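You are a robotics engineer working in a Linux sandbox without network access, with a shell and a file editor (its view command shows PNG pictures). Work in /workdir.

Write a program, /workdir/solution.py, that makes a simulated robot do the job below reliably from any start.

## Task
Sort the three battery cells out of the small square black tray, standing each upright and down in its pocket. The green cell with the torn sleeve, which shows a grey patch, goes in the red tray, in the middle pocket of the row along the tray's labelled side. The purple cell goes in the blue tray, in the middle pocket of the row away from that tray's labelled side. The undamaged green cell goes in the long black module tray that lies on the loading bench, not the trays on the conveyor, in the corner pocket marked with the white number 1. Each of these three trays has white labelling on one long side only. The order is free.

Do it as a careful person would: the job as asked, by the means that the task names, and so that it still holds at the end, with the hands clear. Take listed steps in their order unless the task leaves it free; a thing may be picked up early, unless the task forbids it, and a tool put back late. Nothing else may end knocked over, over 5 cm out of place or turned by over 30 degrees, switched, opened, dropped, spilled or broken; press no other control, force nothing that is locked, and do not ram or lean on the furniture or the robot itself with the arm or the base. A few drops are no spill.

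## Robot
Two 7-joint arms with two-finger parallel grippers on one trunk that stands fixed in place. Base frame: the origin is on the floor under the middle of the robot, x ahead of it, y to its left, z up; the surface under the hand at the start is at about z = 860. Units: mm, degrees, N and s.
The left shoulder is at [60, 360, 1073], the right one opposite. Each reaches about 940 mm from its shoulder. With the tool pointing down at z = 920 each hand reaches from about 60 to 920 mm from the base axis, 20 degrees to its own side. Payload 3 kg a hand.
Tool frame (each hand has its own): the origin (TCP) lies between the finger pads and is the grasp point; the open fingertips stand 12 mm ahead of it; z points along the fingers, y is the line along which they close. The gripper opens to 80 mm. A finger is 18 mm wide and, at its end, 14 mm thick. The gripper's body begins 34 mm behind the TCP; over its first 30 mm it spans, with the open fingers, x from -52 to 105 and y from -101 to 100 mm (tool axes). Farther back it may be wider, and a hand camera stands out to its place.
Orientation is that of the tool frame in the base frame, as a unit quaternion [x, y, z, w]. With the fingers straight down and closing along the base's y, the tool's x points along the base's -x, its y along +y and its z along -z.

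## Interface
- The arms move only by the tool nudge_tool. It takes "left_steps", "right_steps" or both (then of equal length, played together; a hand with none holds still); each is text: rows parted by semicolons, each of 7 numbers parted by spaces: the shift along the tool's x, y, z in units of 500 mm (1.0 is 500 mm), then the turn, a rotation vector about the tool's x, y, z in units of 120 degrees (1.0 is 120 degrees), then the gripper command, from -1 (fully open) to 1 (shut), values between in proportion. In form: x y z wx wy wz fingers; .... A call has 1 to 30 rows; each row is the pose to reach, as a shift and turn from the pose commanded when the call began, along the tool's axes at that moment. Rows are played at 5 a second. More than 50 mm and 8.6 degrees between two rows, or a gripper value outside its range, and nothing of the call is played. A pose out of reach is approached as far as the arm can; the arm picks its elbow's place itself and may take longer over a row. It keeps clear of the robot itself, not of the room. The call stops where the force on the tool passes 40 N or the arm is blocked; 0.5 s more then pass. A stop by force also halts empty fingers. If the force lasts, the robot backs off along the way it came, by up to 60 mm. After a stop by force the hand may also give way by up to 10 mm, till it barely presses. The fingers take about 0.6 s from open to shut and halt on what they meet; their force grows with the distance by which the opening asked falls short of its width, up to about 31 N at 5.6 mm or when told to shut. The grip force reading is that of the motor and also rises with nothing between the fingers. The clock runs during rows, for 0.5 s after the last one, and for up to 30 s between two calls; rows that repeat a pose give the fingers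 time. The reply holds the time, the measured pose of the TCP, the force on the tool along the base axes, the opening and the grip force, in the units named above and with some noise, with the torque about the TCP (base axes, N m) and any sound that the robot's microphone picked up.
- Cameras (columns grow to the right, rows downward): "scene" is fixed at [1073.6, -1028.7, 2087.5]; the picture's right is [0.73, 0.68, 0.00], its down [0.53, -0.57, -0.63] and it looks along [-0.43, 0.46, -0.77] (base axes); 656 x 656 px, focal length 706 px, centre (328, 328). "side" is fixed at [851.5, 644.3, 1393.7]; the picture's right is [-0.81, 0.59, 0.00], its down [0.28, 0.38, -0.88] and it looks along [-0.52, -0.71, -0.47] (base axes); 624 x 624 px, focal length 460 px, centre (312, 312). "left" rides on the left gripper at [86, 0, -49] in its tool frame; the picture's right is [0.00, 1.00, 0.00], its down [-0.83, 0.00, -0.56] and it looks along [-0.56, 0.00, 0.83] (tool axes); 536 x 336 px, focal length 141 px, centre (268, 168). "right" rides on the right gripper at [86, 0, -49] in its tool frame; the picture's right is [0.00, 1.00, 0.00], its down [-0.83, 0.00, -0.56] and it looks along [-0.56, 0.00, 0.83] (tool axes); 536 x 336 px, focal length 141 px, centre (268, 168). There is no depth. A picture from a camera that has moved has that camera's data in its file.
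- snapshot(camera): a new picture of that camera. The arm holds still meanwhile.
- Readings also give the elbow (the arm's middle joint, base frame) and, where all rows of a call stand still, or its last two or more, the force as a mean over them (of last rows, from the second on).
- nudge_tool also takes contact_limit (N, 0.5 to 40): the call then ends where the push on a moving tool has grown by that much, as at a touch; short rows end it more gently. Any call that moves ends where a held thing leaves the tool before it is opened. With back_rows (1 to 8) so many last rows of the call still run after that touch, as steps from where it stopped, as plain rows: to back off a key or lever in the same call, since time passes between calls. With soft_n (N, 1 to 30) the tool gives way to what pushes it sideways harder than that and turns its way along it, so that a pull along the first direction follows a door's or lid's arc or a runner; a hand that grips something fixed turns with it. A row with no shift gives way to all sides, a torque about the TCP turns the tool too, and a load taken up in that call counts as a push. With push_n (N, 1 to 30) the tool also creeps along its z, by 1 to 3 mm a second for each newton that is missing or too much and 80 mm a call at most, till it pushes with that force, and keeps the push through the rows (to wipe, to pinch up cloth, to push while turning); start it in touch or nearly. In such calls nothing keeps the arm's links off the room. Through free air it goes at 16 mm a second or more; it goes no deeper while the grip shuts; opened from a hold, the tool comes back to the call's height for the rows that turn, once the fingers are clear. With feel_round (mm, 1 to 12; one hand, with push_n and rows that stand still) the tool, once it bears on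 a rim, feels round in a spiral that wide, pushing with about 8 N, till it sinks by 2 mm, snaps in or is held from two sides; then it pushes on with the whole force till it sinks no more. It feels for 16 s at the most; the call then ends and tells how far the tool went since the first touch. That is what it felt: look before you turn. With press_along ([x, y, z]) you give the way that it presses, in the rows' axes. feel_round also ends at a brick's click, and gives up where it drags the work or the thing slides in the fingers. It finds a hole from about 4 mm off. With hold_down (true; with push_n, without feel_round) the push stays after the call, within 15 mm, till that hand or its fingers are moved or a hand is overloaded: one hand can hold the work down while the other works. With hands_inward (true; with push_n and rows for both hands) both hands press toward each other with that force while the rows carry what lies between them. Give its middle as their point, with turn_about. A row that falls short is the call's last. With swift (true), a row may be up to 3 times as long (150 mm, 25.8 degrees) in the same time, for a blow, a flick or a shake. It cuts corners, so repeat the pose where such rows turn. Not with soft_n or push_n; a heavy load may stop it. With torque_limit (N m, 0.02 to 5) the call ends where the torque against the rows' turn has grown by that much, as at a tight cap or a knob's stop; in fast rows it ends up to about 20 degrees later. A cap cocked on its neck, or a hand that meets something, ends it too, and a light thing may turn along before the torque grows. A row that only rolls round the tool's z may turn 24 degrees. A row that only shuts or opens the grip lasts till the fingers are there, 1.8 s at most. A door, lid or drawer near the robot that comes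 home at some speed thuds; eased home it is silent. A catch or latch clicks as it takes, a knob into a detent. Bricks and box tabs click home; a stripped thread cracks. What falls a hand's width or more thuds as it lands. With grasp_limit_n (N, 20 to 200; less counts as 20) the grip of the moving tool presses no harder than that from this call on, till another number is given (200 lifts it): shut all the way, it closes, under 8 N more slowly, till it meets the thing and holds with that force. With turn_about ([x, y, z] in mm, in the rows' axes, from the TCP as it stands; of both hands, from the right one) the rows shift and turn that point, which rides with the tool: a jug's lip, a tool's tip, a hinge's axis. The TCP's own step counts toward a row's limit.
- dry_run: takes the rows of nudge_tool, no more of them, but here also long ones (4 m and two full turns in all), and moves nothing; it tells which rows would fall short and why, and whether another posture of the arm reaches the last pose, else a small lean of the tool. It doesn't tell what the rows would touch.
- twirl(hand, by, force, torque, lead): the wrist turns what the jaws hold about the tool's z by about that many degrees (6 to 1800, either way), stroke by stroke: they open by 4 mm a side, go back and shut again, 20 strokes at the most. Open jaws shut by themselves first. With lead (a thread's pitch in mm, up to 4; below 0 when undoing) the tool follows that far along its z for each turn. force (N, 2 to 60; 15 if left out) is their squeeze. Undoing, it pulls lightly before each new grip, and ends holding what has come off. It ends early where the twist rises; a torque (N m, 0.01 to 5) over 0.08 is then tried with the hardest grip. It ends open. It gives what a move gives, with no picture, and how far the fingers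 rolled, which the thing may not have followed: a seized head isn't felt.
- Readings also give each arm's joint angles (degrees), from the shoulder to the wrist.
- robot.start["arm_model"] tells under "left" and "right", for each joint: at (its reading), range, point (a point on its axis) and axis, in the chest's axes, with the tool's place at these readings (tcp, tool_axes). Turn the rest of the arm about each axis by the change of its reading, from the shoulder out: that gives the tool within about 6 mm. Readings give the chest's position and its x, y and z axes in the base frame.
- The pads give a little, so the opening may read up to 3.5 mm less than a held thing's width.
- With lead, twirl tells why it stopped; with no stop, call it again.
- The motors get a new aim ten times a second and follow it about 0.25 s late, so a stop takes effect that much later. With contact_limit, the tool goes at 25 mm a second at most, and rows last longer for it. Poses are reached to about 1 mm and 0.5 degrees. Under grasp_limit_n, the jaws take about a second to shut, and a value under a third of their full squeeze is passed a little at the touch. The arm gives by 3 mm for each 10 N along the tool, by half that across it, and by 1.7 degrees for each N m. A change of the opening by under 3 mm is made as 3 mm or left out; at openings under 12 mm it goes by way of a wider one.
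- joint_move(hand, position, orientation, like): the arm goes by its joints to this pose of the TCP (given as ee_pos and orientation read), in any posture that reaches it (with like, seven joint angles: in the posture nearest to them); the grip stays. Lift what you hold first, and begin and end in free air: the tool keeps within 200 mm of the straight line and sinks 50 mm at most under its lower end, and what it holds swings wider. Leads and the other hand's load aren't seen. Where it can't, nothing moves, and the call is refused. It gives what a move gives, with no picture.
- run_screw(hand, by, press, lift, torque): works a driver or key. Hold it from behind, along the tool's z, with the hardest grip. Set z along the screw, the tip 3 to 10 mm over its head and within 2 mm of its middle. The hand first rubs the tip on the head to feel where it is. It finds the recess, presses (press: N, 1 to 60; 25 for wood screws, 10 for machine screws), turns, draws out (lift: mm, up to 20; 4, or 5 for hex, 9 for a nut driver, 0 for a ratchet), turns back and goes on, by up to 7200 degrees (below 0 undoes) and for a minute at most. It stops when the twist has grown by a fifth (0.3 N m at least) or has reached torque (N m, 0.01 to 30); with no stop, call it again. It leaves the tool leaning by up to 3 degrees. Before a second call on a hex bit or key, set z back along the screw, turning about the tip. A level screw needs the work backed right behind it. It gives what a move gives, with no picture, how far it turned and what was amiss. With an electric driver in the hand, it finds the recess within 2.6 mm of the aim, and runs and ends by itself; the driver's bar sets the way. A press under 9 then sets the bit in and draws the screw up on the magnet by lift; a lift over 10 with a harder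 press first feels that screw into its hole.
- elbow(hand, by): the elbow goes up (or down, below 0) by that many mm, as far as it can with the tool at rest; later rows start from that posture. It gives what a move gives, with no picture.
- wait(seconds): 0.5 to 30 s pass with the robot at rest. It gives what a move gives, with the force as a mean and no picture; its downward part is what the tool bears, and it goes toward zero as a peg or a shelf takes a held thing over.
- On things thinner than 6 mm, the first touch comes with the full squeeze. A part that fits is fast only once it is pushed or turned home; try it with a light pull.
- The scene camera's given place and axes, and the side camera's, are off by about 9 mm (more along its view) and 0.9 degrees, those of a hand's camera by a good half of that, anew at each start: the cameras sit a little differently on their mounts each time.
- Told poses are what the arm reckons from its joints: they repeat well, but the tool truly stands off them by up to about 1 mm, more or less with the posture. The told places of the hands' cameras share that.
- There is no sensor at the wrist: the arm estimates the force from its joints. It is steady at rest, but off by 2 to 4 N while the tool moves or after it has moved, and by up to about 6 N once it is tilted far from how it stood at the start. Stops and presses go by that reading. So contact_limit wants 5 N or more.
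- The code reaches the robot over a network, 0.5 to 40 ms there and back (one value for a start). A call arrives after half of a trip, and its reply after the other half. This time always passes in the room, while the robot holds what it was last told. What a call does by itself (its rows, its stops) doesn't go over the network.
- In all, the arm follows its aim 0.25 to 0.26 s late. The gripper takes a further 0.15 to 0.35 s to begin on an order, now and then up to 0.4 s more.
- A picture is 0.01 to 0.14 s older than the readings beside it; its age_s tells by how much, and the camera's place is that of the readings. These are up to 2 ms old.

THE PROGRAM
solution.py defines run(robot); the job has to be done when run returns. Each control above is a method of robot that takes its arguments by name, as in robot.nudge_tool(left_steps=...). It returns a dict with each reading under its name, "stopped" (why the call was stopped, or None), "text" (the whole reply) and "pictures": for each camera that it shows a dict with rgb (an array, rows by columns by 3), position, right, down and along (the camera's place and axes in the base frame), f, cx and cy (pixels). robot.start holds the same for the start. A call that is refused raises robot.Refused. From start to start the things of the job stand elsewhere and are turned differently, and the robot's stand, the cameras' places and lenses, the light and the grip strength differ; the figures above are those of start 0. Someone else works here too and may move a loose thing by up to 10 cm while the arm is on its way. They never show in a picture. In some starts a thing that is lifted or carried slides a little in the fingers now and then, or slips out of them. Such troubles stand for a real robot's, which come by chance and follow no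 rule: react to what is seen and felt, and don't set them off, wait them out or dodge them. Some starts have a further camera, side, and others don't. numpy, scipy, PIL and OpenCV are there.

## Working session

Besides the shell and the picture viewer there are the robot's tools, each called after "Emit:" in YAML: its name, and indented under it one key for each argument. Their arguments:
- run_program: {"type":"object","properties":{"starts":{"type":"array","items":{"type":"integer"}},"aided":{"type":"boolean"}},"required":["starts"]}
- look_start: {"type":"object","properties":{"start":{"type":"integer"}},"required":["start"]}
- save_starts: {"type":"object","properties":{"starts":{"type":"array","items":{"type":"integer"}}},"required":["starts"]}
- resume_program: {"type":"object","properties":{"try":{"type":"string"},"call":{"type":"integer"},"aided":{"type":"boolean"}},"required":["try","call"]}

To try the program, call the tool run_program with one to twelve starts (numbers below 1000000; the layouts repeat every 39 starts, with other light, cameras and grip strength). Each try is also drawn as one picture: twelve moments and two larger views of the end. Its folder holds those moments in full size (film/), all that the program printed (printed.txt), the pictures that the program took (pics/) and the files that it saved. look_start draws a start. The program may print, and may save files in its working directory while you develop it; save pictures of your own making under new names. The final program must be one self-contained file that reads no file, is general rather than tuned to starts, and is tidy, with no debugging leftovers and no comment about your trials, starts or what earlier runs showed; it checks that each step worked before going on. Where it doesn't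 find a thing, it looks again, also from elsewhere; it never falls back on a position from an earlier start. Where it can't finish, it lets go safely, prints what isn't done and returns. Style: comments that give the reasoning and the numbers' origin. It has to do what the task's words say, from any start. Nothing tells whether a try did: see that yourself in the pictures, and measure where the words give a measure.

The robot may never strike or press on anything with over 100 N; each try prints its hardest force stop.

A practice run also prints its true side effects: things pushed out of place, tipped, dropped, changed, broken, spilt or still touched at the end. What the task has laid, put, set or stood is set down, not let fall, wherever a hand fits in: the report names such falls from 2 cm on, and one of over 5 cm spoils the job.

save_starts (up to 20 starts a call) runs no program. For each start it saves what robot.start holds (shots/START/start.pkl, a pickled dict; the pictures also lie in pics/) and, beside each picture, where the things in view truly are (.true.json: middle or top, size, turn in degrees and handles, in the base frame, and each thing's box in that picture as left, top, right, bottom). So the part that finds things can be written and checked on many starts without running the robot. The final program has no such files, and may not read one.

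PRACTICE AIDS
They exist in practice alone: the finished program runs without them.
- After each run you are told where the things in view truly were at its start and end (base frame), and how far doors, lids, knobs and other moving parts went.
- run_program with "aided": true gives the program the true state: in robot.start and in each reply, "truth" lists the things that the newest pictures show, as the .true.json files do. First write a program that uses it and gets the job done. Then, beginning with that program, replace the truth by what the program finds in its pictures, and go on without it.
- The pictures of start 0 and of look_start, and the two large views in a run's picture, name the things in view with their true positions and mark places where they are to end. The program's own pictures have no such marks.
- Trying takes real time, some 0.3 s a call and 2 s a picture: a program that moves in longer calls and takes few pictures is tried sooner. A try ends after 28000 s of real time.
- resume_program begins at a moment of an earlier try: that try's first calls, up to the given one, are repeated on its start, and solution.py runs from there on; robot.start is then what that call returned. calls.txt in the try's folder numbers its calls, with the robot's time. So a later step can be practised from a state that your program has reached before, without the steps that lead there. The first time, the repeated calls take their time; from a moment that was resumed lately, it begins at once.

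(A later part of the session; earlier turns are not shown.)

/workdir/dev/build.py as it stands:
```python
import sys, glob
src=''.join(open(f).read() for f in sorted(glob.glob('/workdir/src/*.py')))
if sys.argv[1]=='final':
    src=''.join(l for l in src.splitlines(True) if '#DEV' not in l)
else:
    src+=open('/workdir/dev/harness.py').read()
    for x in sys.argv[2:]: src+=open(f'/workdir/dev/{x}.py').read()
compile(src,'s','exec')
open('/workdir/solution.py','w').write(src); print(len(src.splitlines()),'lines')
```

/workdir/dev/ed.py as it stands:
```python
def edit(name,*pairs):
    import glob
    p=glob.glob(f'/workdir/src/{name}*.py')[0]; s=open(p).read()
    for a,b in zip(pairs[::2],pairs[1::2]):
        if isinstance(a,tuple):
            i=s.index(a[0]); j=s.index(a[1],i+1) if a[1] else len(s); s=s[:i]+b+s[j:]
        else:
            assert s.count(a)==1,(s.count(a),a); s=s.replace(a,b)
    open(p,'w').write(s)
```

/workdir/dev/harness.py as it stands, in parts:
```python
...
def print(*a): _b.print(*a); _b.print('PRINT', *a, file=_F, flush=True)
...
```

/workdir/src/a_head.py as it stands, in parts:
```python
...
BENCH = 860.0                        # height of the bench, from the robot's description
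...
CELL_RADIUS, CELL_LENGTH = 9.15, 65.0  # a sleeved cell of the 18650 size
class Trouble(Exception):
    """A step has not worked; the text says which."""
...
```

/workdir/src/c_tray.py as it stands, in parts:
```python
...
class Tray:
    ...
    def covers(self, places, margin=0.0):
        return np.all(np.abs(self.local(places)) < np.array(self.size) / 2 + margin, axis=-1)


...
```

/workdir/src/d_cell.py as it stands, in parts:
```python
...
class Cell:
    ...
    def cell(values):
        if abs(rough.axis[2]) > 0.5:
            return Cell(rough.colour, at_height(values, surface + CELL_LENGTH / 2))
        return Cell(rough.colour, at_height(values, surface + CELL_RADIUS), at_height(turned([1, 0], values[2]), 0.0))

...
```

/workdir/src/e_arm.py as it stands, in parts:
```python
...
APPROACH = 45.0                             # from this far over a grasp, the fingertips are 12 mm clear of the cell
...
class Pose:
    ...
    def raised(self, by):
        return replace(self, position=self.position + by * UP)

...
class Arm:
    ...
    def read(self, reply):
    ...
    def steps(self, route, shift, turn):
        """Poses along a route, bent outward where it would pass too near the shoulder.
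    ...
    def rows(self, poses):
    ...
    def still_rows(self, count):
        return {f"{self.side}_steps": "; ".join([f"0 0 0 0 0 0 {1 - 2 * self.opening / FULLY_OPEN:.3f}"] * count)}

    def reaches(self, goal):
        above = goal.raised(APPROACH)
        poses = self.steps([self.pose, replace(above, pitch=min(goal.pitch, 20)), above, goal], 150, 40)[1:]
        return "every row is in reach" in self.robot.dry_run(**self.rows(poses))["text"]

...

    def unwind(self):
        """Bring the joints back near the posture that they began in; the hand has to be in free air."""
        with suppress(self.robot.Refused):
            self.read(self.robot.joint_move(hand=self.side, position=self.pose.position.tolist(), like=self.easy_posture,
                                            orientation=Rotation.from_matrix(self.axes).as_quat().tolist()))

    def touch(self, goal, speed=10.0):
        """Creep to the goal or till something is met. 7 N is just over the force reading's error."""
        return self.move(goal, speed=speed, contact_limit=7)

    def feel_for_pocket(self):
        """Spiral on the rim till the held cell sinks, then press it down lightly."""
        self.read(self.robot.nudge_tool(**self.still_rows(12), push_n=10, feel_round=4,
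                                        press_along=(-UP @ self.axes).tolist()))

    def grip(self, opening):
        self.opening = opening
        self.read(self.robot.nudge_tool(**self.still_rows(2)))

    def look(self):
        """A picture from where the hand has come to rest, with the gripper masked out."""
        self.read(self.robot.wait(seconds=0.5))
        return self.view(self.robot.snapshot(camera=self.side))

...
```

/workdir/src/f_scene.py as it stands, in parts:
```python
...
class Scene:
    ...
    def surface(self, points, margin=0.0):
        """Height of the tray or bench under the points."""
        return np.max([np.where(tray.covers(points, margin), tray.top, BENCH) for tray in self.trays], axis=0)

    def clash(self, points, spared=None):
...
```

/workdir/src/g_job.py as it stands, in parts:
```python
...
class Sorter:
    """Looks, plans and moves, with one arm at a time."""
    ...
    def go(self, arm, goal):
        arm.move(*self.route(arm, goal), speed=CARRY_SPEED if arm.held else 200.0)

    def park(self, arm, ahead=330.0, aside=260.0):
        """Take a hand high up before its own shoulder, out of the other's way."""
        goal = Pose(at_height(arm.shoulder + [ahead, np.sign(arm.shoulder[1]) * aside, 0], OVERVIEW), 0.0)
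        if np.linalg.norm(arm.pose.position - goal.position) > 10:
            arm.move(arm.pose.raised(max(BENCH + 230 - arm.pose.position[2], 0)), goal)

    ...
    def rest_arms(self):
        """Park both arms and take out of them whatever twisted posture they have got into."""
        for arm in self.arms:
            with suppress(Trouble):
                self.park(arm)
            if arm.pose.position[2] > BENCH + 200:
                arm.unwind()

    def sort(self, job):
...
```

```bash
cd /workdir/dev && python3 - <<'E'
from ed import edit
edit('d_','max(filled) < 0.4:       # the torn sleeve still fills two thirds, a neighbour\'s edge a fifth','max(filled) < 0.35:      # the torn sleeve still fills 0.6, a neighbour\'s blurred edge 0.15')
edit('g_',
('def run(robot)',None),
'''    def attempt(self, step, *arguments):
        """Carry out a step, and once more from rest if it fails; gives the trouble that is left, if any."""
        for _ in range(2):
            try:
                step(*arguments)
                return None
            except (Trouble, self.robot.Refused) as error:
                trouble = error
                self.rest_arms()
        return trouble


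def run(robot):
    sorter = Sorter(robot)
    trouble = sorter.attempt(sorter.survey) or sorter.attempt(sorter.identify_cells)
    if trouble:
        print(f"No cell is sorted: {trouble}")
        return
    for job in sorter.scene.jobs:
        trouble = sorter.attempt(sorter.sort, job)
        print(f"Not done: the {job.name}: {trouble}" if trouble else f"The {job.name} stands in the {job.tray.name}.")
    for arm in sorter.arms:
        with suppress(Trouble):
            sorter.park(arm)
''','''        raise Trouble("too many tries")


''','''        raise Trouble("too many tries")

''')
E
cd ..; python3 dev/build.py dev
```

```text
1525 lines
```

Emit:
run_program:
  starts: [25,21,16,13,0,8]
  aided: true

```text
start 25: the program ran to its end; ended at 572 s after 463 calls; force stops 0; side effects: none; picture: runs/016_start25/film.png
truly, at the start (base frame, mm): torn battery cell middle [383.0, 44.0, 898.0], turned -179.0 degrees; reject tray middle front pocket top [337.0, 259.0, 864.0], turned 132.0 degrees; purple battery cell middle [528.0, 44.0, 898.0], turned 178.0 degrees; sample tray middle back pocket top [572.0, 180.0, 864.0], turned 155.0 degrees; green battery cell middle [373.0, -80.0, 898.0], turned 180.0 degrees; module tray front left corner pocket top [256.0, -352.0, 866.0], turned -153.0 degrees; tester contact lid middle [817.0, 355.0, 1004.0], turned to 100.0 degrees (shut 0.0, open 100.0); sample tray middle [556.0, 187.0, 873.0], turned 155.0 degrees; kitchen scale middle [845.0, -340.0, 869.0], turned -90.0 degrees; tester power switch middle [724.0, 451.0, 912.0], turned to 0.0 degrees (shut 0.0, open 90.0); module tray middle [423.0, -530.0, 870.0], turned -153.0 degrees; spare tray middle [450.0, -18.0, 870.0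], turned 180.0 degrees; reject tray middle [349.0, 246.0, 873.0], turned 132.0 degrees; scan button middle [832.0, -528.0, 890.0], slid to -0.0 (shut 0.0, open 4.0); code reader middle [838.0, -528.0, 876.0], turned -180.0 degrees
truly, at the end (base frame, mm): torn battery cell middle [338.0, 260.0, 896.0], turned -179.0 degrees; reject tray middle front pocket top [338.0, 260.0, 864.0], turned 132.0 degrees; purple battery cell middle [572.0, 180.0, 896.0], turned 178.0 degrees; sample tray middle back pocket top [572.0, 180.0, 864.0], turned 155.0 degrees; green battery cell middle [256.0, -352.0, 898.0], turned 12.0 degrees; module tray front left corner pocket top [256.0, -352.0, 866.0], turned -153.0 degrees; module tray middle [423.0, -530.0, 870.0], turned -153.0 degrees
truly, parts that move: tester contact lid turns from 0 (shut) to 100 (open) degrees: 100 at the start, 100 to 100 on the way, 100 at the end; tester power switch turns from 0 (shut) to 90 (open) degrees: 0 at the start, 0 to 0 on the way, 0 at the end; scan button slides from 0 (shut) to 4 (open) mm: -0 at the start, -0 to -0 on the way, -0 at the end; kitchen scale tare button slides from 0 (shut) to 2 (open) mm: -0 at the start, -0 to -0 on the way, -0 at the end; charger start button slides from 0 (shut) to 4 (open) mm: -0 at the start, -0 to -0 on the way, -0 at the end; charger lid turns from 0 (shut) to 100 (open) degrees: 100 at the start, 100 to 100 on the way, 100 at the end
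The torn green cell stands in the red tray.
The purple cell stands in the blue tray.
undamaged green cell: the cell has left the fingers; looking again
undamaged green cell: the cell has left the fingers; looking again
undamaged green cell: the cell has moved; looking again
undamaged green cell: the cell has left the fingers; looking again
undamaged green cell: the cell has left the fingers; looking again
The undamaged green cell stands in the module tray.
n run
    _run(rec)
    ~~~~^^^^^
  File "solution.py", line 1485, in run
    sorter.park(arm)
    ~~~~~~~~~~~^^^^^
  File "solution.py", line 1042, in park
    arm.move(arm.pose.raised(max(BENCH + 230 - arm.pose.position[2], 0)), goal)
    ~~~~~~~~^^^^^^^^^^^^^^^^^^^^^^^^^^^^^^^^^^^^^^^^^^^^^^^^^^^^^^^^^^^^^^^^^^^
  File "solution.py", line 709, in move
    self.read(self.robot.nudge_tool(**self.rows(poses[first:first + 22]), **options))
              ~~~~~~~~~~~~~~~~~~~~~^^^^^^^^^^^^^^^^^^^^^^^^^^^^^^^^^^^^^^^^^^^^^^^^^
  File "solution.py", line 1507, in call
    r = getattr(s._r, name)(**kw); s.log.append((name, kw, dict(r))); s.n += 1
           ~~~~~~~~~~~~^^
Refused: row 1 steps farther than a row can; nothing moved

start 21: the program ran to its end; ended at 244 s after 209 calls; force stops 0; side effects: none; picture: runs/016_start21/film.png
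truly, at the start (base frame, mm): torn battery cell middle [246.0, 112.0, 898.0], turned -179.0 degrees; reject tray middle front pocket top [312.0, 429.0, 864.0], turned -32.0 degrees; purple battery cell middle [391.0, 112.0, 898.0], turned 178.0 degrees; sample tray middle back pocket top [344.0, 237.0, 864.0], turned 79.0 degrees; green battery cell middle [236.0, -12.0, 898.0], turned 180.0 degrees; module tray front left corner pocket top [361.0, -297.0, 866.0], turned -176.0 degrees; sample tray middle [348.0, 255.0, 873.0], turned 79.0 degrees; reject tray middle [297.0, 439.0, 873.0], turned -32.0 degrees; tester contact lid middle [767.0, 455.0, 1004.0], turned to 100.0 degrees (shut 0.0, open 100.0); spare tray middle [313.0, 50.0, 870.0], turned 180.0 degrees; tester power switch middle [674.0, 551.0, 912.0], turned to 0.0 degrees (shut 0.0, open 90.0); kitchen scale middle [795.0, -240.0, 869.0], turned -90.0 degrees
truly, at the end (base frame, mm): torn battery cell middle [313.0, 430.0, 896.0], turned -150.0 degrees; reject tray middle front pocket top [313.0, 430.0, 864.0], turned -32.0 degrees; purple battery cell middle [344.0, 237.0, 896.0], turned 178.0 degrees; sample tray middle back pocket top [344.0, 237.0, 864.0], turned 79.0 degrees; green battery cell middle [361.0, -297.0, 898.0], turned 180.0 degrees; module tray front left corner pocket top [361.0, -297.0, 866.0], turned -176.0 degrees; module tray middle [444.0, -526.0, 870.0], turned -176.0 degrees; reject tray middle [298.0, 440.0, 873.0], turned -32.0 degrees; tester power switch middle [674.0, 551.0, 912.0], turned to 0.0 degrees (shut 0.0, open 90.0); marker pen middle [643.0, -600.0, 869.0], turned -96.0 degrees; tester contact lid middle [767.0, 455.0, 1004.0], turned to 100.0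 degrees (shut 0.0, open 100.0); charger mode switch middle [712.0, -779.0, 912.0], turned to 0.0 degrees (shut -60.0, open 60.0)
truly, parts that move: tester contact lid turns from 0 (shut) to 100 (open) degrees: 100 at the start, 100 to 100 on the way, 100 at the end; tester power switch turns from 0 (shut) to 90 (open) degrees: 0 at the start, 0 to 0 on the way, 0 at the end; scan button slides from 0 (shut) to 4 (open) mm: -0 at the start, -0 to -0 on the way, -0 at the end; charger start button slides from 0 (shut) to 4 (open) mm: -0 at the start, -0 to -0 on the way, -0 at the end; charger mode switch turns from -60 (shut) to 60 (open) degrees: 0 at the start, 0 to 0 on the way, 0 at the end; charger lid turns from 0 (shut) to 100 (open) degrees: 100 at the start, 100 to 100 on the way, 100 at the end; kitchen scale tare button slides from 0 (shut) to 2 (open) mm: -0 at the start, -0 to -0 on the way, -0 at the end
The torn green cell stands in the red tray.
The purple cell stands in the blue tray.
The undamaged green cell stands in the module tray.

start 16: the program ran to its end; ended at 255 s after 209 calls; force stops 0; side effects: none; picture: runs/016_start16/film.png
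truly, at the start (base frame, mm): torn battery cell middle [347.0, 162.0, 898.0], turned -179.0 degrees; reject tray middle front pocket top [540.0, 430.0, 864.0], turned -67.0 degrees; purple battery cell middle [491.0, 161.0, 898.0], turned 178.0 degrees; sample tray middle back pocket top [639.0, 117.0, 864.0], turned 79.0 degrees; green battery cell middle [336.0, 38.0, 898.0], turned 180.0 degrees; module tray front left corner pocket top [308.0, -287.0, 866.0], turned -157.0 degrees; reject tray middle [533.0, 447.0, 873.0], turned -67.0 degrees; spare tray middle [413.0, 100.0, 870.0], turned 180.0 degrees; tester contact lid middle [867.0, 505.0, 1004.0], turned to 100.0 degrees (shut 0.0, open 100.0); sample tray middle [642.0, 135.0, 873.0], turned 79.0 degrees; tester power switch middle [774.0, 601.0, 912.0], turned to 0.0 degrees (shut 0.0, open 90.0)
truly, at the end (base frame, mm): torn battery cell middle [538.0, 430.0, 896.0], turned -179.0 degrees; reject tray middle front pocket top [538.0, 430.0, 864.0], turned -68.0 degrees; purple battery cell middle [639.0, 116.0, 896.0], turned 178.0 degrees; sample tray middle back pocket top [639.0, 117.0, 864.0], turned 79.0 degrees; green battery cell middle [308.0, -287.0, 898.0], turned 180.0 degrees; module tray front left corner pocket top [308.0, -287.0, 866.0], turned -157.0 degrees; module tray middle [460.0, -478.0, 870.0], turned -157.0 degrees; reject tray middle [531.0, 446.0, 873.0], turned -68.0 degrees
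truly, parts that move: tester contact lid turns from 0 (shut) to 100 (open) degrees: 100 at the start, 100 to 100 on the way, 100 at the end; tester power switch turns from 0 (shut) to 90 (open) degrees: 0 at the start, 0 to 0 on the way, 0 at the end; kitchen scale tare button slides from 0 (shut) to 2 (open) mm: -0 at the start, -0 to -0 on the way, -0 at the end; charger start button slides from 0 (shut) to 4 (open) mm: -0 at the start, -0 to -0 on the way, -0 at the end; charger mode switch turns from -60 (shut) to 60 (open) degrees: 0 at the start, 0 to 0 on the way, 0 at the end; charger lid turns from 0 (shut) to 100 (open) degrees: 100 at the start, 100 to 100 on the way, 100 at the end
The torn green cell stands in the red tray.
The purple cell stands in the blue tray.
The undamaged green cell stands in the module tray.

start 13: the program ran to its end; ended at 267 s after 210 calls; force stops 0; side effects: none; picture: runs/016_start13/film.png
truly, at the start (base frame, mm): torn battery cell middle [334.0, 62.0, 898.0], turned -179.0 degrees; reject tray middle front pocket top [325.0, 426.0, 864.0], turned 145.0 degrees; purple battery cell middle [478.0, 61.0, 898.0], turned 178.0 degrees; sample tray middle back pocket top [566.0, 356.0, 864.0], turned 161.0 degrees; green battery cell middle [323.0, -62.0, 898.0], turned 180.0 degrees; module tray front left corner pocket top [501.0, -684.0, 866.0], turned -7.0 degrees; sample tray middle [549.0, 362.0, 873.0], turned 161.0 degrees; tester contact lid middle [817.0, 405.0, 1004.0], turned to 100.0 degrees (shut 0.0, open 100.0); kitchen scale tare button middle [759.0, -345.0, 879.0], slid to -0.0 (shut 0.0, open 2.0); module tray middle [465.0, -443.0, 870.0], turned -7.0 degrees; reject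 tray middle [340.0, 416.0, 873.0], turned 145.0 degrees; tester power switch middle [724.0, 501.0, 912.0], turned to 0.0 degrees (shut 0.0, open 90.0); kitchen scale middle [845.0, -290.0, 869.0], turned -90.0 degrees; spare tray middle [400.0, 0.0, 870.0], turned 180.0 degrees; scan button middle [782.0, -510.0, 890.0], slid to -0.0 (shut 0.0, open 4.0)
truly, at the end (base frame, mm): torn battery cell middle [326.0, 427.0, 896.0], turned -120.0 degrees; reject tray middle front pocket top [325.0, 426.0, 864.0], turned 145.0 degrees; purple battery cell middle [566.0, 357.0, 896.0], turned 177.0 degrees; sample tray middle back pocket top [566.0, 356.0, 864.0], turned 161.0 degrees; green battery cell middle [501.0, -684.0, 898.0], turned 180.0 degrees; module tray front left corner pocket top [501.0, -684.0, 866.0], turned -7.0 degrees; module tray middle [465.0, -443.0, 870.0], turned -7.0 degrees; reject tray middle [340.0, 416.0, 873.0], turned 145.0 degrees; sample tray middle [549.0, 362.0, 873.0], turned 161.0 degrees; tester power switch middle [724.0, 501.0, 912.0], turned to 0.0 degrees (shut 0.0, open 90.0)
truly, parts that move: tester contact lid turns from 0 (shut) to 100 (open) degrees: 100 at the start, 100 to 100 on the way, 100 at the end; kitchen scale tare button slides from 0 (shut) to 2 (open) mm: -0 at the start, -0 to -0 on the way, -0 at the end; tester power switch turns from 0 (shut) to 90 (open) degrees: 0 at the start, 0 to 0 on the way, 0 at the end; scan button slides from 0 (shut) to 4 (open) mm: -0 at the start, -0 to -0 on the way, -0 at the end; charger start button slides from 0 (shut) to 4 (open) mm: -0 at the start, -0 to -0 on the way, -0 at the end; charger mode switch turns from -60 (shut) to 60 (open) degrees: 0 at the start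, 0 to 0 on the way, 0 at the end; charger lid turns from 0 (shut) to 100 (open) degrees: 100 at the start, 100 to 100 on the way, 100 at the end
The torn green cell stands in the red tray.
The purple cell stands in the blue tray.
The undamaged green cell stands in the module tray.

start 0: the program ran to its end; ended at 319 s after 259 calls; force stops 0; side effects: none; picture: runs/016_start0/film.png
truly, at the start (base frame, mm): torn battery cell middle [383.0, -23.0, 898.0], turned -179.0 degrees; reject tray middle front pocket top [350.0, 239.0, 864.0], turned -59.0 degrees; purple battery cell middle [528.0, -23.0, 898.0], turned 178.0 degrees; sample tray middle back pocket top [552.0, 256.0, 864.0], turned -138.0 degrees; green battery cell middle [373.0, -147.0, 898.0], turned 180.0 degrees; module tray front left corner pocket top [628.0, -875.0, 866.0], turned 21.0 degrees; sample tray middle [539.0, 244.0, 873.0], turned -138.0 degrees; spare tray middle [450.0, -85.0, 870.0], turned 180.0 degrees; reject tray middle [341.0, 254.0, 873.0], turned -59.0 degrees; tester contact pin middle [806.0, 355.0, 1026.0], slid to -0.0 (shut 0.0, open 4.0); tester contact lid middle [817.0, 355.0, 1004.0], turned to 100.0 degrees (shut 0.0, open 100.0); kitchen scale tare button middle [759.0, -395.0, 879.0], slid to -0.0 (shut 0.0, open 2.0)
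truly, at the end (base frame, mm): torn battery cell middle [350.0, 239.0, 896.0], turned 179.0 degrees; reject tray middle front pocket top [350.0, 239.0, 864.0], turned -60.0 degrees; purple battery cell middle [552.0, 256.0, 896.0], turned 178.0 degrees; sample tray middle back pocket top [552.0, 256.0, 864.0], turned -138.0 degrees; green battery cell middle [629.0, -875.0, 898.0], turned 149.0 degrees; module tray front left corner pocket top [628.0, -875.0, 866.0], turned 22.0 degrees; module tray middle [480.0, -681.0, 870.0], turned 22.0 degrees
truly, parts that move: tester contact pin slides from 0 (shut) to 4 (open) mm: -0 at the start, -0 to -0 on the way, -0 at the end; tester contact lid turns from 0 (shut) to 100 (open) degrees: 100 at the start, 100 to 100 on the way, 100 at the end; kitchen scale tare button slides from 0 (shut) to 2 (open) mm: -0 at the start, -0 to -0 on the way, -0 at the end; tester power switch turns from 0 (shut) to 90 (open) degrees: 0 at the start, 0 to 0 on the way, 0 at the end; scan button slides from 0 (shut) to 4 (open) mm: -0 at the start, -0 to -0 on the way, -0 at the end; charger start button slides from 0 (shut) to 4 (open) mm: -0 at the start, -0 to -0 on the way, -0 at the end; charger mode switch turns from -60 (shut) to 60 (open) degrees: 0 at the start, 0 to 0 on the way, 0 at the end; charger lid turns from 0 (shut) to 100 (open) degrees: 100 at the start, 100 to 100 on the way, 100 at the end
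The torn green cell stands in the red tray.
The purple cell stands in the blue tray.
The undamaged green cell stands in the module tray.

start 8: the program ran to its end; ended at 261 s after 208 calls; force stops 0; side effects: none; picture: runs/016_start8/film.png
truly, at the start (base frame, mm): torn battery cell middle [384.0, 43.0, 898.0], turned -179.0 degrees; reject tray middle front pocket top [406.0, 435.0, 864.0], turned 77.0 degrees; purple battery cell middle [528.0, 42.0, 898.0], turned 178.0 degrees; sample tray middle back pocket top [380.0, 233.0, 864.0], turned 167.0 degrees; green battery cell middle [373.0, -81.0, 898.0], turned 180.0 degrees; module tray front left corner pocket top [386.0, -419.0, 866.0], turned -180.0 degrees; sample tray middle [362.0, 237.0, 873.0], turned 167.0 degrees; reject tray middle [402.0, 418.0, 873.0], turned 77.0 degrees; tester power switch middle [724.0, 401.0, 912.0], turned to 0.0 degrees (shut 0.0, open 90.0); tester contact lid middle [817.0, 305.0, 1004.0], turned to 100.0 degrees (shut 0.0, open 100.0); kitchen scale tare button middle [759.0, -445.0, 879.0], slid to -0.0 (shut 0.0, open 2.0); kitchen scale middle [845.0, -390.0, 869.0], turned -90.0 degrees; spare tray middle [450.0, -19.0, 870.0], turned 180.0 degrees
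truly, at the end (base frame, mm): torn battery cell middle [406.0, 435.0, 896.0], turned -134.0 degrees; reject tray middle front pocket top [406.0, 435.0, 864.0], turned 77.0 degrees; purple battery cell middle [379.0, 232.0, 896.0], turned 178.0 degrees; sample tray middle back pocket top [380.0, 233.0, 864.0], turned 167.0 degrees; green battery cell middle [386.0, -419.0, 898.0], turned 180.0 degrees; module tray front left corner pocket top [386.0, -419.0, 866.0], turned -180.0 degrees; module tray middle [454.0, -654.0, 870.0], turned -180.0 degrees; reject tray middle [402.0, 418.0, 873.0], turned 77.0 degrees
truly, parts that move: tester power switch turns from 0 (shut) to 90 (open) degrees: 0 at the start, 0 to 0 on the way, 0 at the end; tester contact lid turns from 0 (shut) to 100 (open) degrees: 100 at the start, 100 to 100 on the way, 100 at the end; kitchen scale tare button slides from 0 (shut) to 2 (open) mm: -0 at the start, -0 to -0 on the way, -0 at the end; scan button slides from 0 (shut) to 4 (open) mm: -0 at the start, -0 to -0 on the way, -0 at the end
The torn green cell stands in the red tray.
The purple cell stands in the blue tray.
The undamaged green cell stands in the module tray.
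```

```bash
cd /workdir/dev && python3 - <<'E'
from ed import edit
edit('e_',
('    def reaches(self','    def unwind'),
'''    def ask(self, control, **arguments):
        try:
            return getattr(self.robot, control)(**arguments)
        except self.robot.Refused as refusal:
            raise Trouble(f"{control} was refused: {refusal}") from refusal

    def reaches(self, goal):
        above = goal.raised(APPROACH)
        poses = self.steps([self.pose, replace(above, pitch=min(goal.pitch, 20)), above, goal], 150, 40)[1:]
        return "every row is in reach" in self.ask("dry_run", **self.rows(poses))["text"]

    def move(self, *route, speed=200.0, **options):
        """Follow the route; tell whether a contact_limit among the options has ended it early."""
        poses = self.steps([self.pose, *route], speed / 5, 8.0)[1:]     # 5 rows a second, each within 8.6 degrees
        while poses:
            batch, poses = poses[:22], poses[22:]       # 22 rows stay under half a turn
            self.read(self.ask("nudge_tool", **self.rows(batch), **options))
            if self.stopped and "contact_limit" in options:
                return True
            if self.stopped:
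                raise Trouble(f"the {self.side} arm was stopped: {self.stopped}")
            if np.linalg.norm(self.pose.position - batch[-1].position) > 8:
                raise Trouble(f"the {self.side} arm has fallen short")
        return False

''',
('        with suppress(self.robot.Refused):','    def touch'),
'''        self.read(self.ask("joint_move", hand=self.side, position=self.pose.position.tolist(), like=self.easy_posture,
                           orientation=Rotation.from_matrix(self.axes).as_quat().tolist()))

''',
'''self.read(self.robot.nudge_tool(**self.still_rows(12), push_n=10, feel_round=4,
                                        press_along''','''self.read(self.ask("nudge_tool", **self.still_rows(12), push_n=10, feel_round=4,
                           press_along''',
'self.read(self.robot.nudge_tool(**self.still_rows(2)))','self.read(self.ask("nudge_tool", **self.still_rows(2)))',
'self.robot.wait(seconds=0.5)','self.ask("wait", seconds=0.5)',
'self.robot.snapshot(camera=self.side)','self.ask("snapshot", camera=self.side)')
edit('f_',
'''        return np.max([np.where(tray.covers(points, margin), tray.top, BENCH) for tray in self.trays], axis=0)
''','''        heights = np.full(np.shape(points)[:-1], BENCH)
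        for tray in self.trays:
            if tray.centre is not None:
                heights = np.maximum(heights, tray.top * tray.covers(points, margin))
        return heights
''')
edit('g_',
'''            arm.move(arm.pose.raised(max(BENCH + 230 - arm.pose.position[2], 0)), goal)''','''            self.go(arm, goal)''',
'''                self.park(arm)
            if arm.pose.position[2] > BENCH + 200:
                arm.unwind()
''','''                self.park(arm)
                arm.unwind()
''',
'except (Trouble, self.robot.Refused) as error','except Trouble as error')
E
cd ..; sed -n '/PRINT The purple/,$p' runs/016_start25/dbg.txt | grep "TRUE green\|PRINT\|option [gsp]\|hold\|touch\|confirm\|cell fit\|ring\|dry" | cut -c1-150 | head -90
```

```text
PRINT The purple cell stands in the blue tray.
    option grasp the cell 0.5 left [372.37 -81.28 910.  ] 0 0
    confirm 0.542294736172181
    TRUE green battery cell [372.0, -80.0, 899.0] 180.0 0
    TRUE green battery cell [372.0, -80.0, 898.0] -172.0 0
PRINT undamaged green cell: the cell has left the fingers; looking again
    option grasp the cell 0.5 left [371.83 -81.11 910.  ] 0 0
    confirm 0.16800772280270165
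    TRUE green battery cell [372.0, -81.0, 899.0] -172.0 1
    TRUE green battery cell [371.0, -80.0, 927.0] -172.0 0
    hold [ 0.04  0.   44.5 ] [ 0.27  0.72 45.72] -0.1
    option set the cell in 2.0 left [ 255.22 -352.36  910.5 ] 20 0
    TRUE green battery cell [316.0, -214.0, 869.0] 144.0 90
PRINT undamaged green cell: the cell has left the fingers; looking again
    cell fit [ 314.98 -215.12  870.88] [ 0.57  0.8  -0.18] 0.9 -3.7
    ring [0.5  0.5  0.5  0.49 0.49 0.46 0.65 0.81 0.83] 0.58136004
    ring [1.07 0.74 0.64 0.61 0.58 0.57 0.59 0.6  0.6 ] 0.9582525
    option grasp the cell 486.1 left [ 314.37 -215.22  876.15] -61 0
    confirm 1.1379786002407855e-14
    TRUE green battery cell [316.0, -214.0, 870.0] 143.0 90
    TRUE green battery cell [316.0, -213.0, 885.0] 143.0 90
    option put the cell down 50.4 left [460.08 476.02 876.3 ] 0 0
    TRUE green battery cell [361.0, 9.0, 914.0] -172.0 90
    TRUE green battery cell [411.0, 261.0, 914.0] -119.0 90
    TRUE green battery cell [457.0, 477.0, 883.0] -74.0 90
    TRUE green battery cell [458.0, 476.0, 869.0] -74.0 90
    cell fit [458.5  475.96 868.51] [-0.96 -0.25 -0.13] 0.66 -4.6
    TRUE green battery cell [400.0, 439.0, 869.0] -54.0 90
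    TRUE green battery cell [372.0, 420.0, 869.0] 133.0 90
    ring [0.91 0.94 0.94 0.94 0.95 0.95 0.95 0.95 0.96] 0.9934715
    ring [1.16 1.14 1.13 1.12 1.12 1.12 1.12 1.11 1.12] 1.000836
    option grasp the cell 306.4 left [453.72 474.47 876.15] 0 -20
    confirm False
PRINT undamaged green cell: the cell has moved; looking again
    cell fit [387.85 433.93 870.28] [-0.59  0.04 -0.81] 5.47 -21.4
    cell fit [373.59 419.28 868.91] [-0.72 -0.69 -0.06] 0.57 -2.1
    ring [0.43 0.43 0.43 0.44 0.43 0.44 0.59 0.7  0.75] 0.59552705
    ring [0.9  0.92 0.93 0.81 0.99 1.   0.66 0.37 0.51] 2.262776
    option grasp the cell 483.4 left [373.93 419.44 876.15] 34 0
    confirm 1.1379786002407855e-14
    TRUE green battery cell [373.0, 419.0, 869.0] 134.0 90
    TRUE green battery cell [373.0, 418.0, 884.0] 134.0 90
    option put the cell down 10.2 left [459.82 475.95 876.  ] 0 0
    TRUE green battery cell [459.0, 476.0, 884.0] 107.0 90
    TRUE green battery cell [459.0, 476.0, 869.0] 107.0 90
    TRUE green battery cell [459.0, 474.0, 869.0] -74.0 90
    cell fit [460.48 474.1  868.87] [-0.96 -0.26 -0.14] 0.66 -4.6
    ring [0.47 0.48 0.49 0.47 0.45 0.45 0.68 0.82 0.83] 0.54372585
    ring [1.22 0.97 0.89 0.77 0.69 0.67 0.65 0.63 0.61] 1.09864
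    option grasp the cell 306.4 left [455.65 472.59 876.15] 1 -20
    confirm 1.1379786002407855e-14
    TRUE green battery cell [460.0, 474.0, 869.0] -74.0 90
    TRUE green battery cell [460.0, 474.0, 884.0] -74.0 90
    TRUE green battery cell [460.0, 475.0, 884.0] -74.0 90
    option put the cell down 3.7 left [466.96 478.02 897.92] 0 70
    TRUE green battery cell [460.0, 474.0, 884.0] -73.0 90
    TRUE green battery cell [460.0, 477.0, 909.0] 10.0 0
    TRUE green battery cell [459.0, 477.0, 893.0] 10.0 0
    TRUE green battery cell [459.0, 477.0, 892.0] 10.0 0
    cell fit [460.3  475.54 903.05] [-0.    0.01 -1.  ] 0.27 10.4
    option grasp the cell 0.1 left [460.35 475.4  914.55] 0 0
    confirm 1.743118762883246
    TRUE green battery cell [460.0, 476.0, 892.0] 10.0 0
    TRUE green battery cell [460.0, 476.0, 897.0] 10.0 0
    TRUE green battery cell [459.0, 476.0, 897.0] 10.0 0
    hold [ 0.4   0.   43.65] [-0.41  0.41 54.99] 0.6
    option set the cell in 9.1 left [ 255.89 -352.57  920.99] 91 1
    TRUE green battery cell [471.0, 389.0, 894.0] 8.0 1
    TRUE green battery cell [471.0, 389.0, 892.0] 8.0 0
PRINT undamaged green cell: the cell has left the fingers; looking again
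    cell fit [471.65 388.17 896.32] [ 0.01 -0.    1.  ] 0.23 3.7
    ring [0.69 0.71 0.72 0.73 0.71 0.7  0.88 1.01 1.  ] 0.699355
    ring [1.08 1.09 1.08 1.09 1.07 1.06 1.21 1.32 1.23] 0.83475804
    ring [1.   1.01 1.01 1.01 0.98 0.97 1.19 1.34 1.28] 0.7474594
    option grasp the cell 0.4 left [471.18 388.48 904.  ] 0 0
    confirm 1.1379786002407855e-14
    TRUE green battery cell [471.0, 389.0, 893.0] 8.0 0
    TRUE green battery cell [471.0, 389.0, 907.0] 8.0 0
    hold [-0.24  0.   44.4 ] [-1.72 -0.13 44.29] 2.1
    option set the cell in 7.9 left [ 255.7  -352.29  910.4 ] 79 0
    TRUE green battery cell [480.0, 328.0, 893.0] 12.0 0
    TRUE green battery cell [480.0, 327.0, 892.0] 12.0 0
PRINT undamaged green cell: the cell has left the fingers; looking again
    cell fit [480.54 326.41 895.25] [-0.    0.01 -1.  ] 0.24 2.7
    ring [0.69 0.68 0.68 0.68 0.65 0.65 0.88 1.05 1.02] 0.63141394
    ring [1.4  1.38 1.35 1.33 1.29 1.24 1.21 1.19 1.17] 1.0739855
    ring [1.1  1.1  1.1  1.1  1.08 1.08 1.23 1.33 1.24] 0.84029615
    option grasp the cell 0.5 left [480.26 326.78 904.  ] 0 0
    confirm 1.1379786002407855e-14
    TRUE green battery cell [480.0, 327.0, 893.0] 12.0 0
```

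```bash
cd /workdir/dev && python3 - <<'E'
from ed import edit
edit('f_',
('        # The free fit is good to 6 mm','            return settled_cell'),
'''        # The free fit is good to 9 degrees and 6 mm, or 11 mm along the axis of a standing cell.
        # A cell that leans on a tray slopes by 18 degrees or more.
        slope, height = abs(90 - cell.tilt), cell.centre[2] - surface
        if slope < 12 and abs(height - CELL_RADIUS) < 7 or slope > 80 and -7 < height - CELL_LENGTH / 2 < 16:
''')
E
cd ..; python3 dev/build.py dev
```

```text
1535 lines
```

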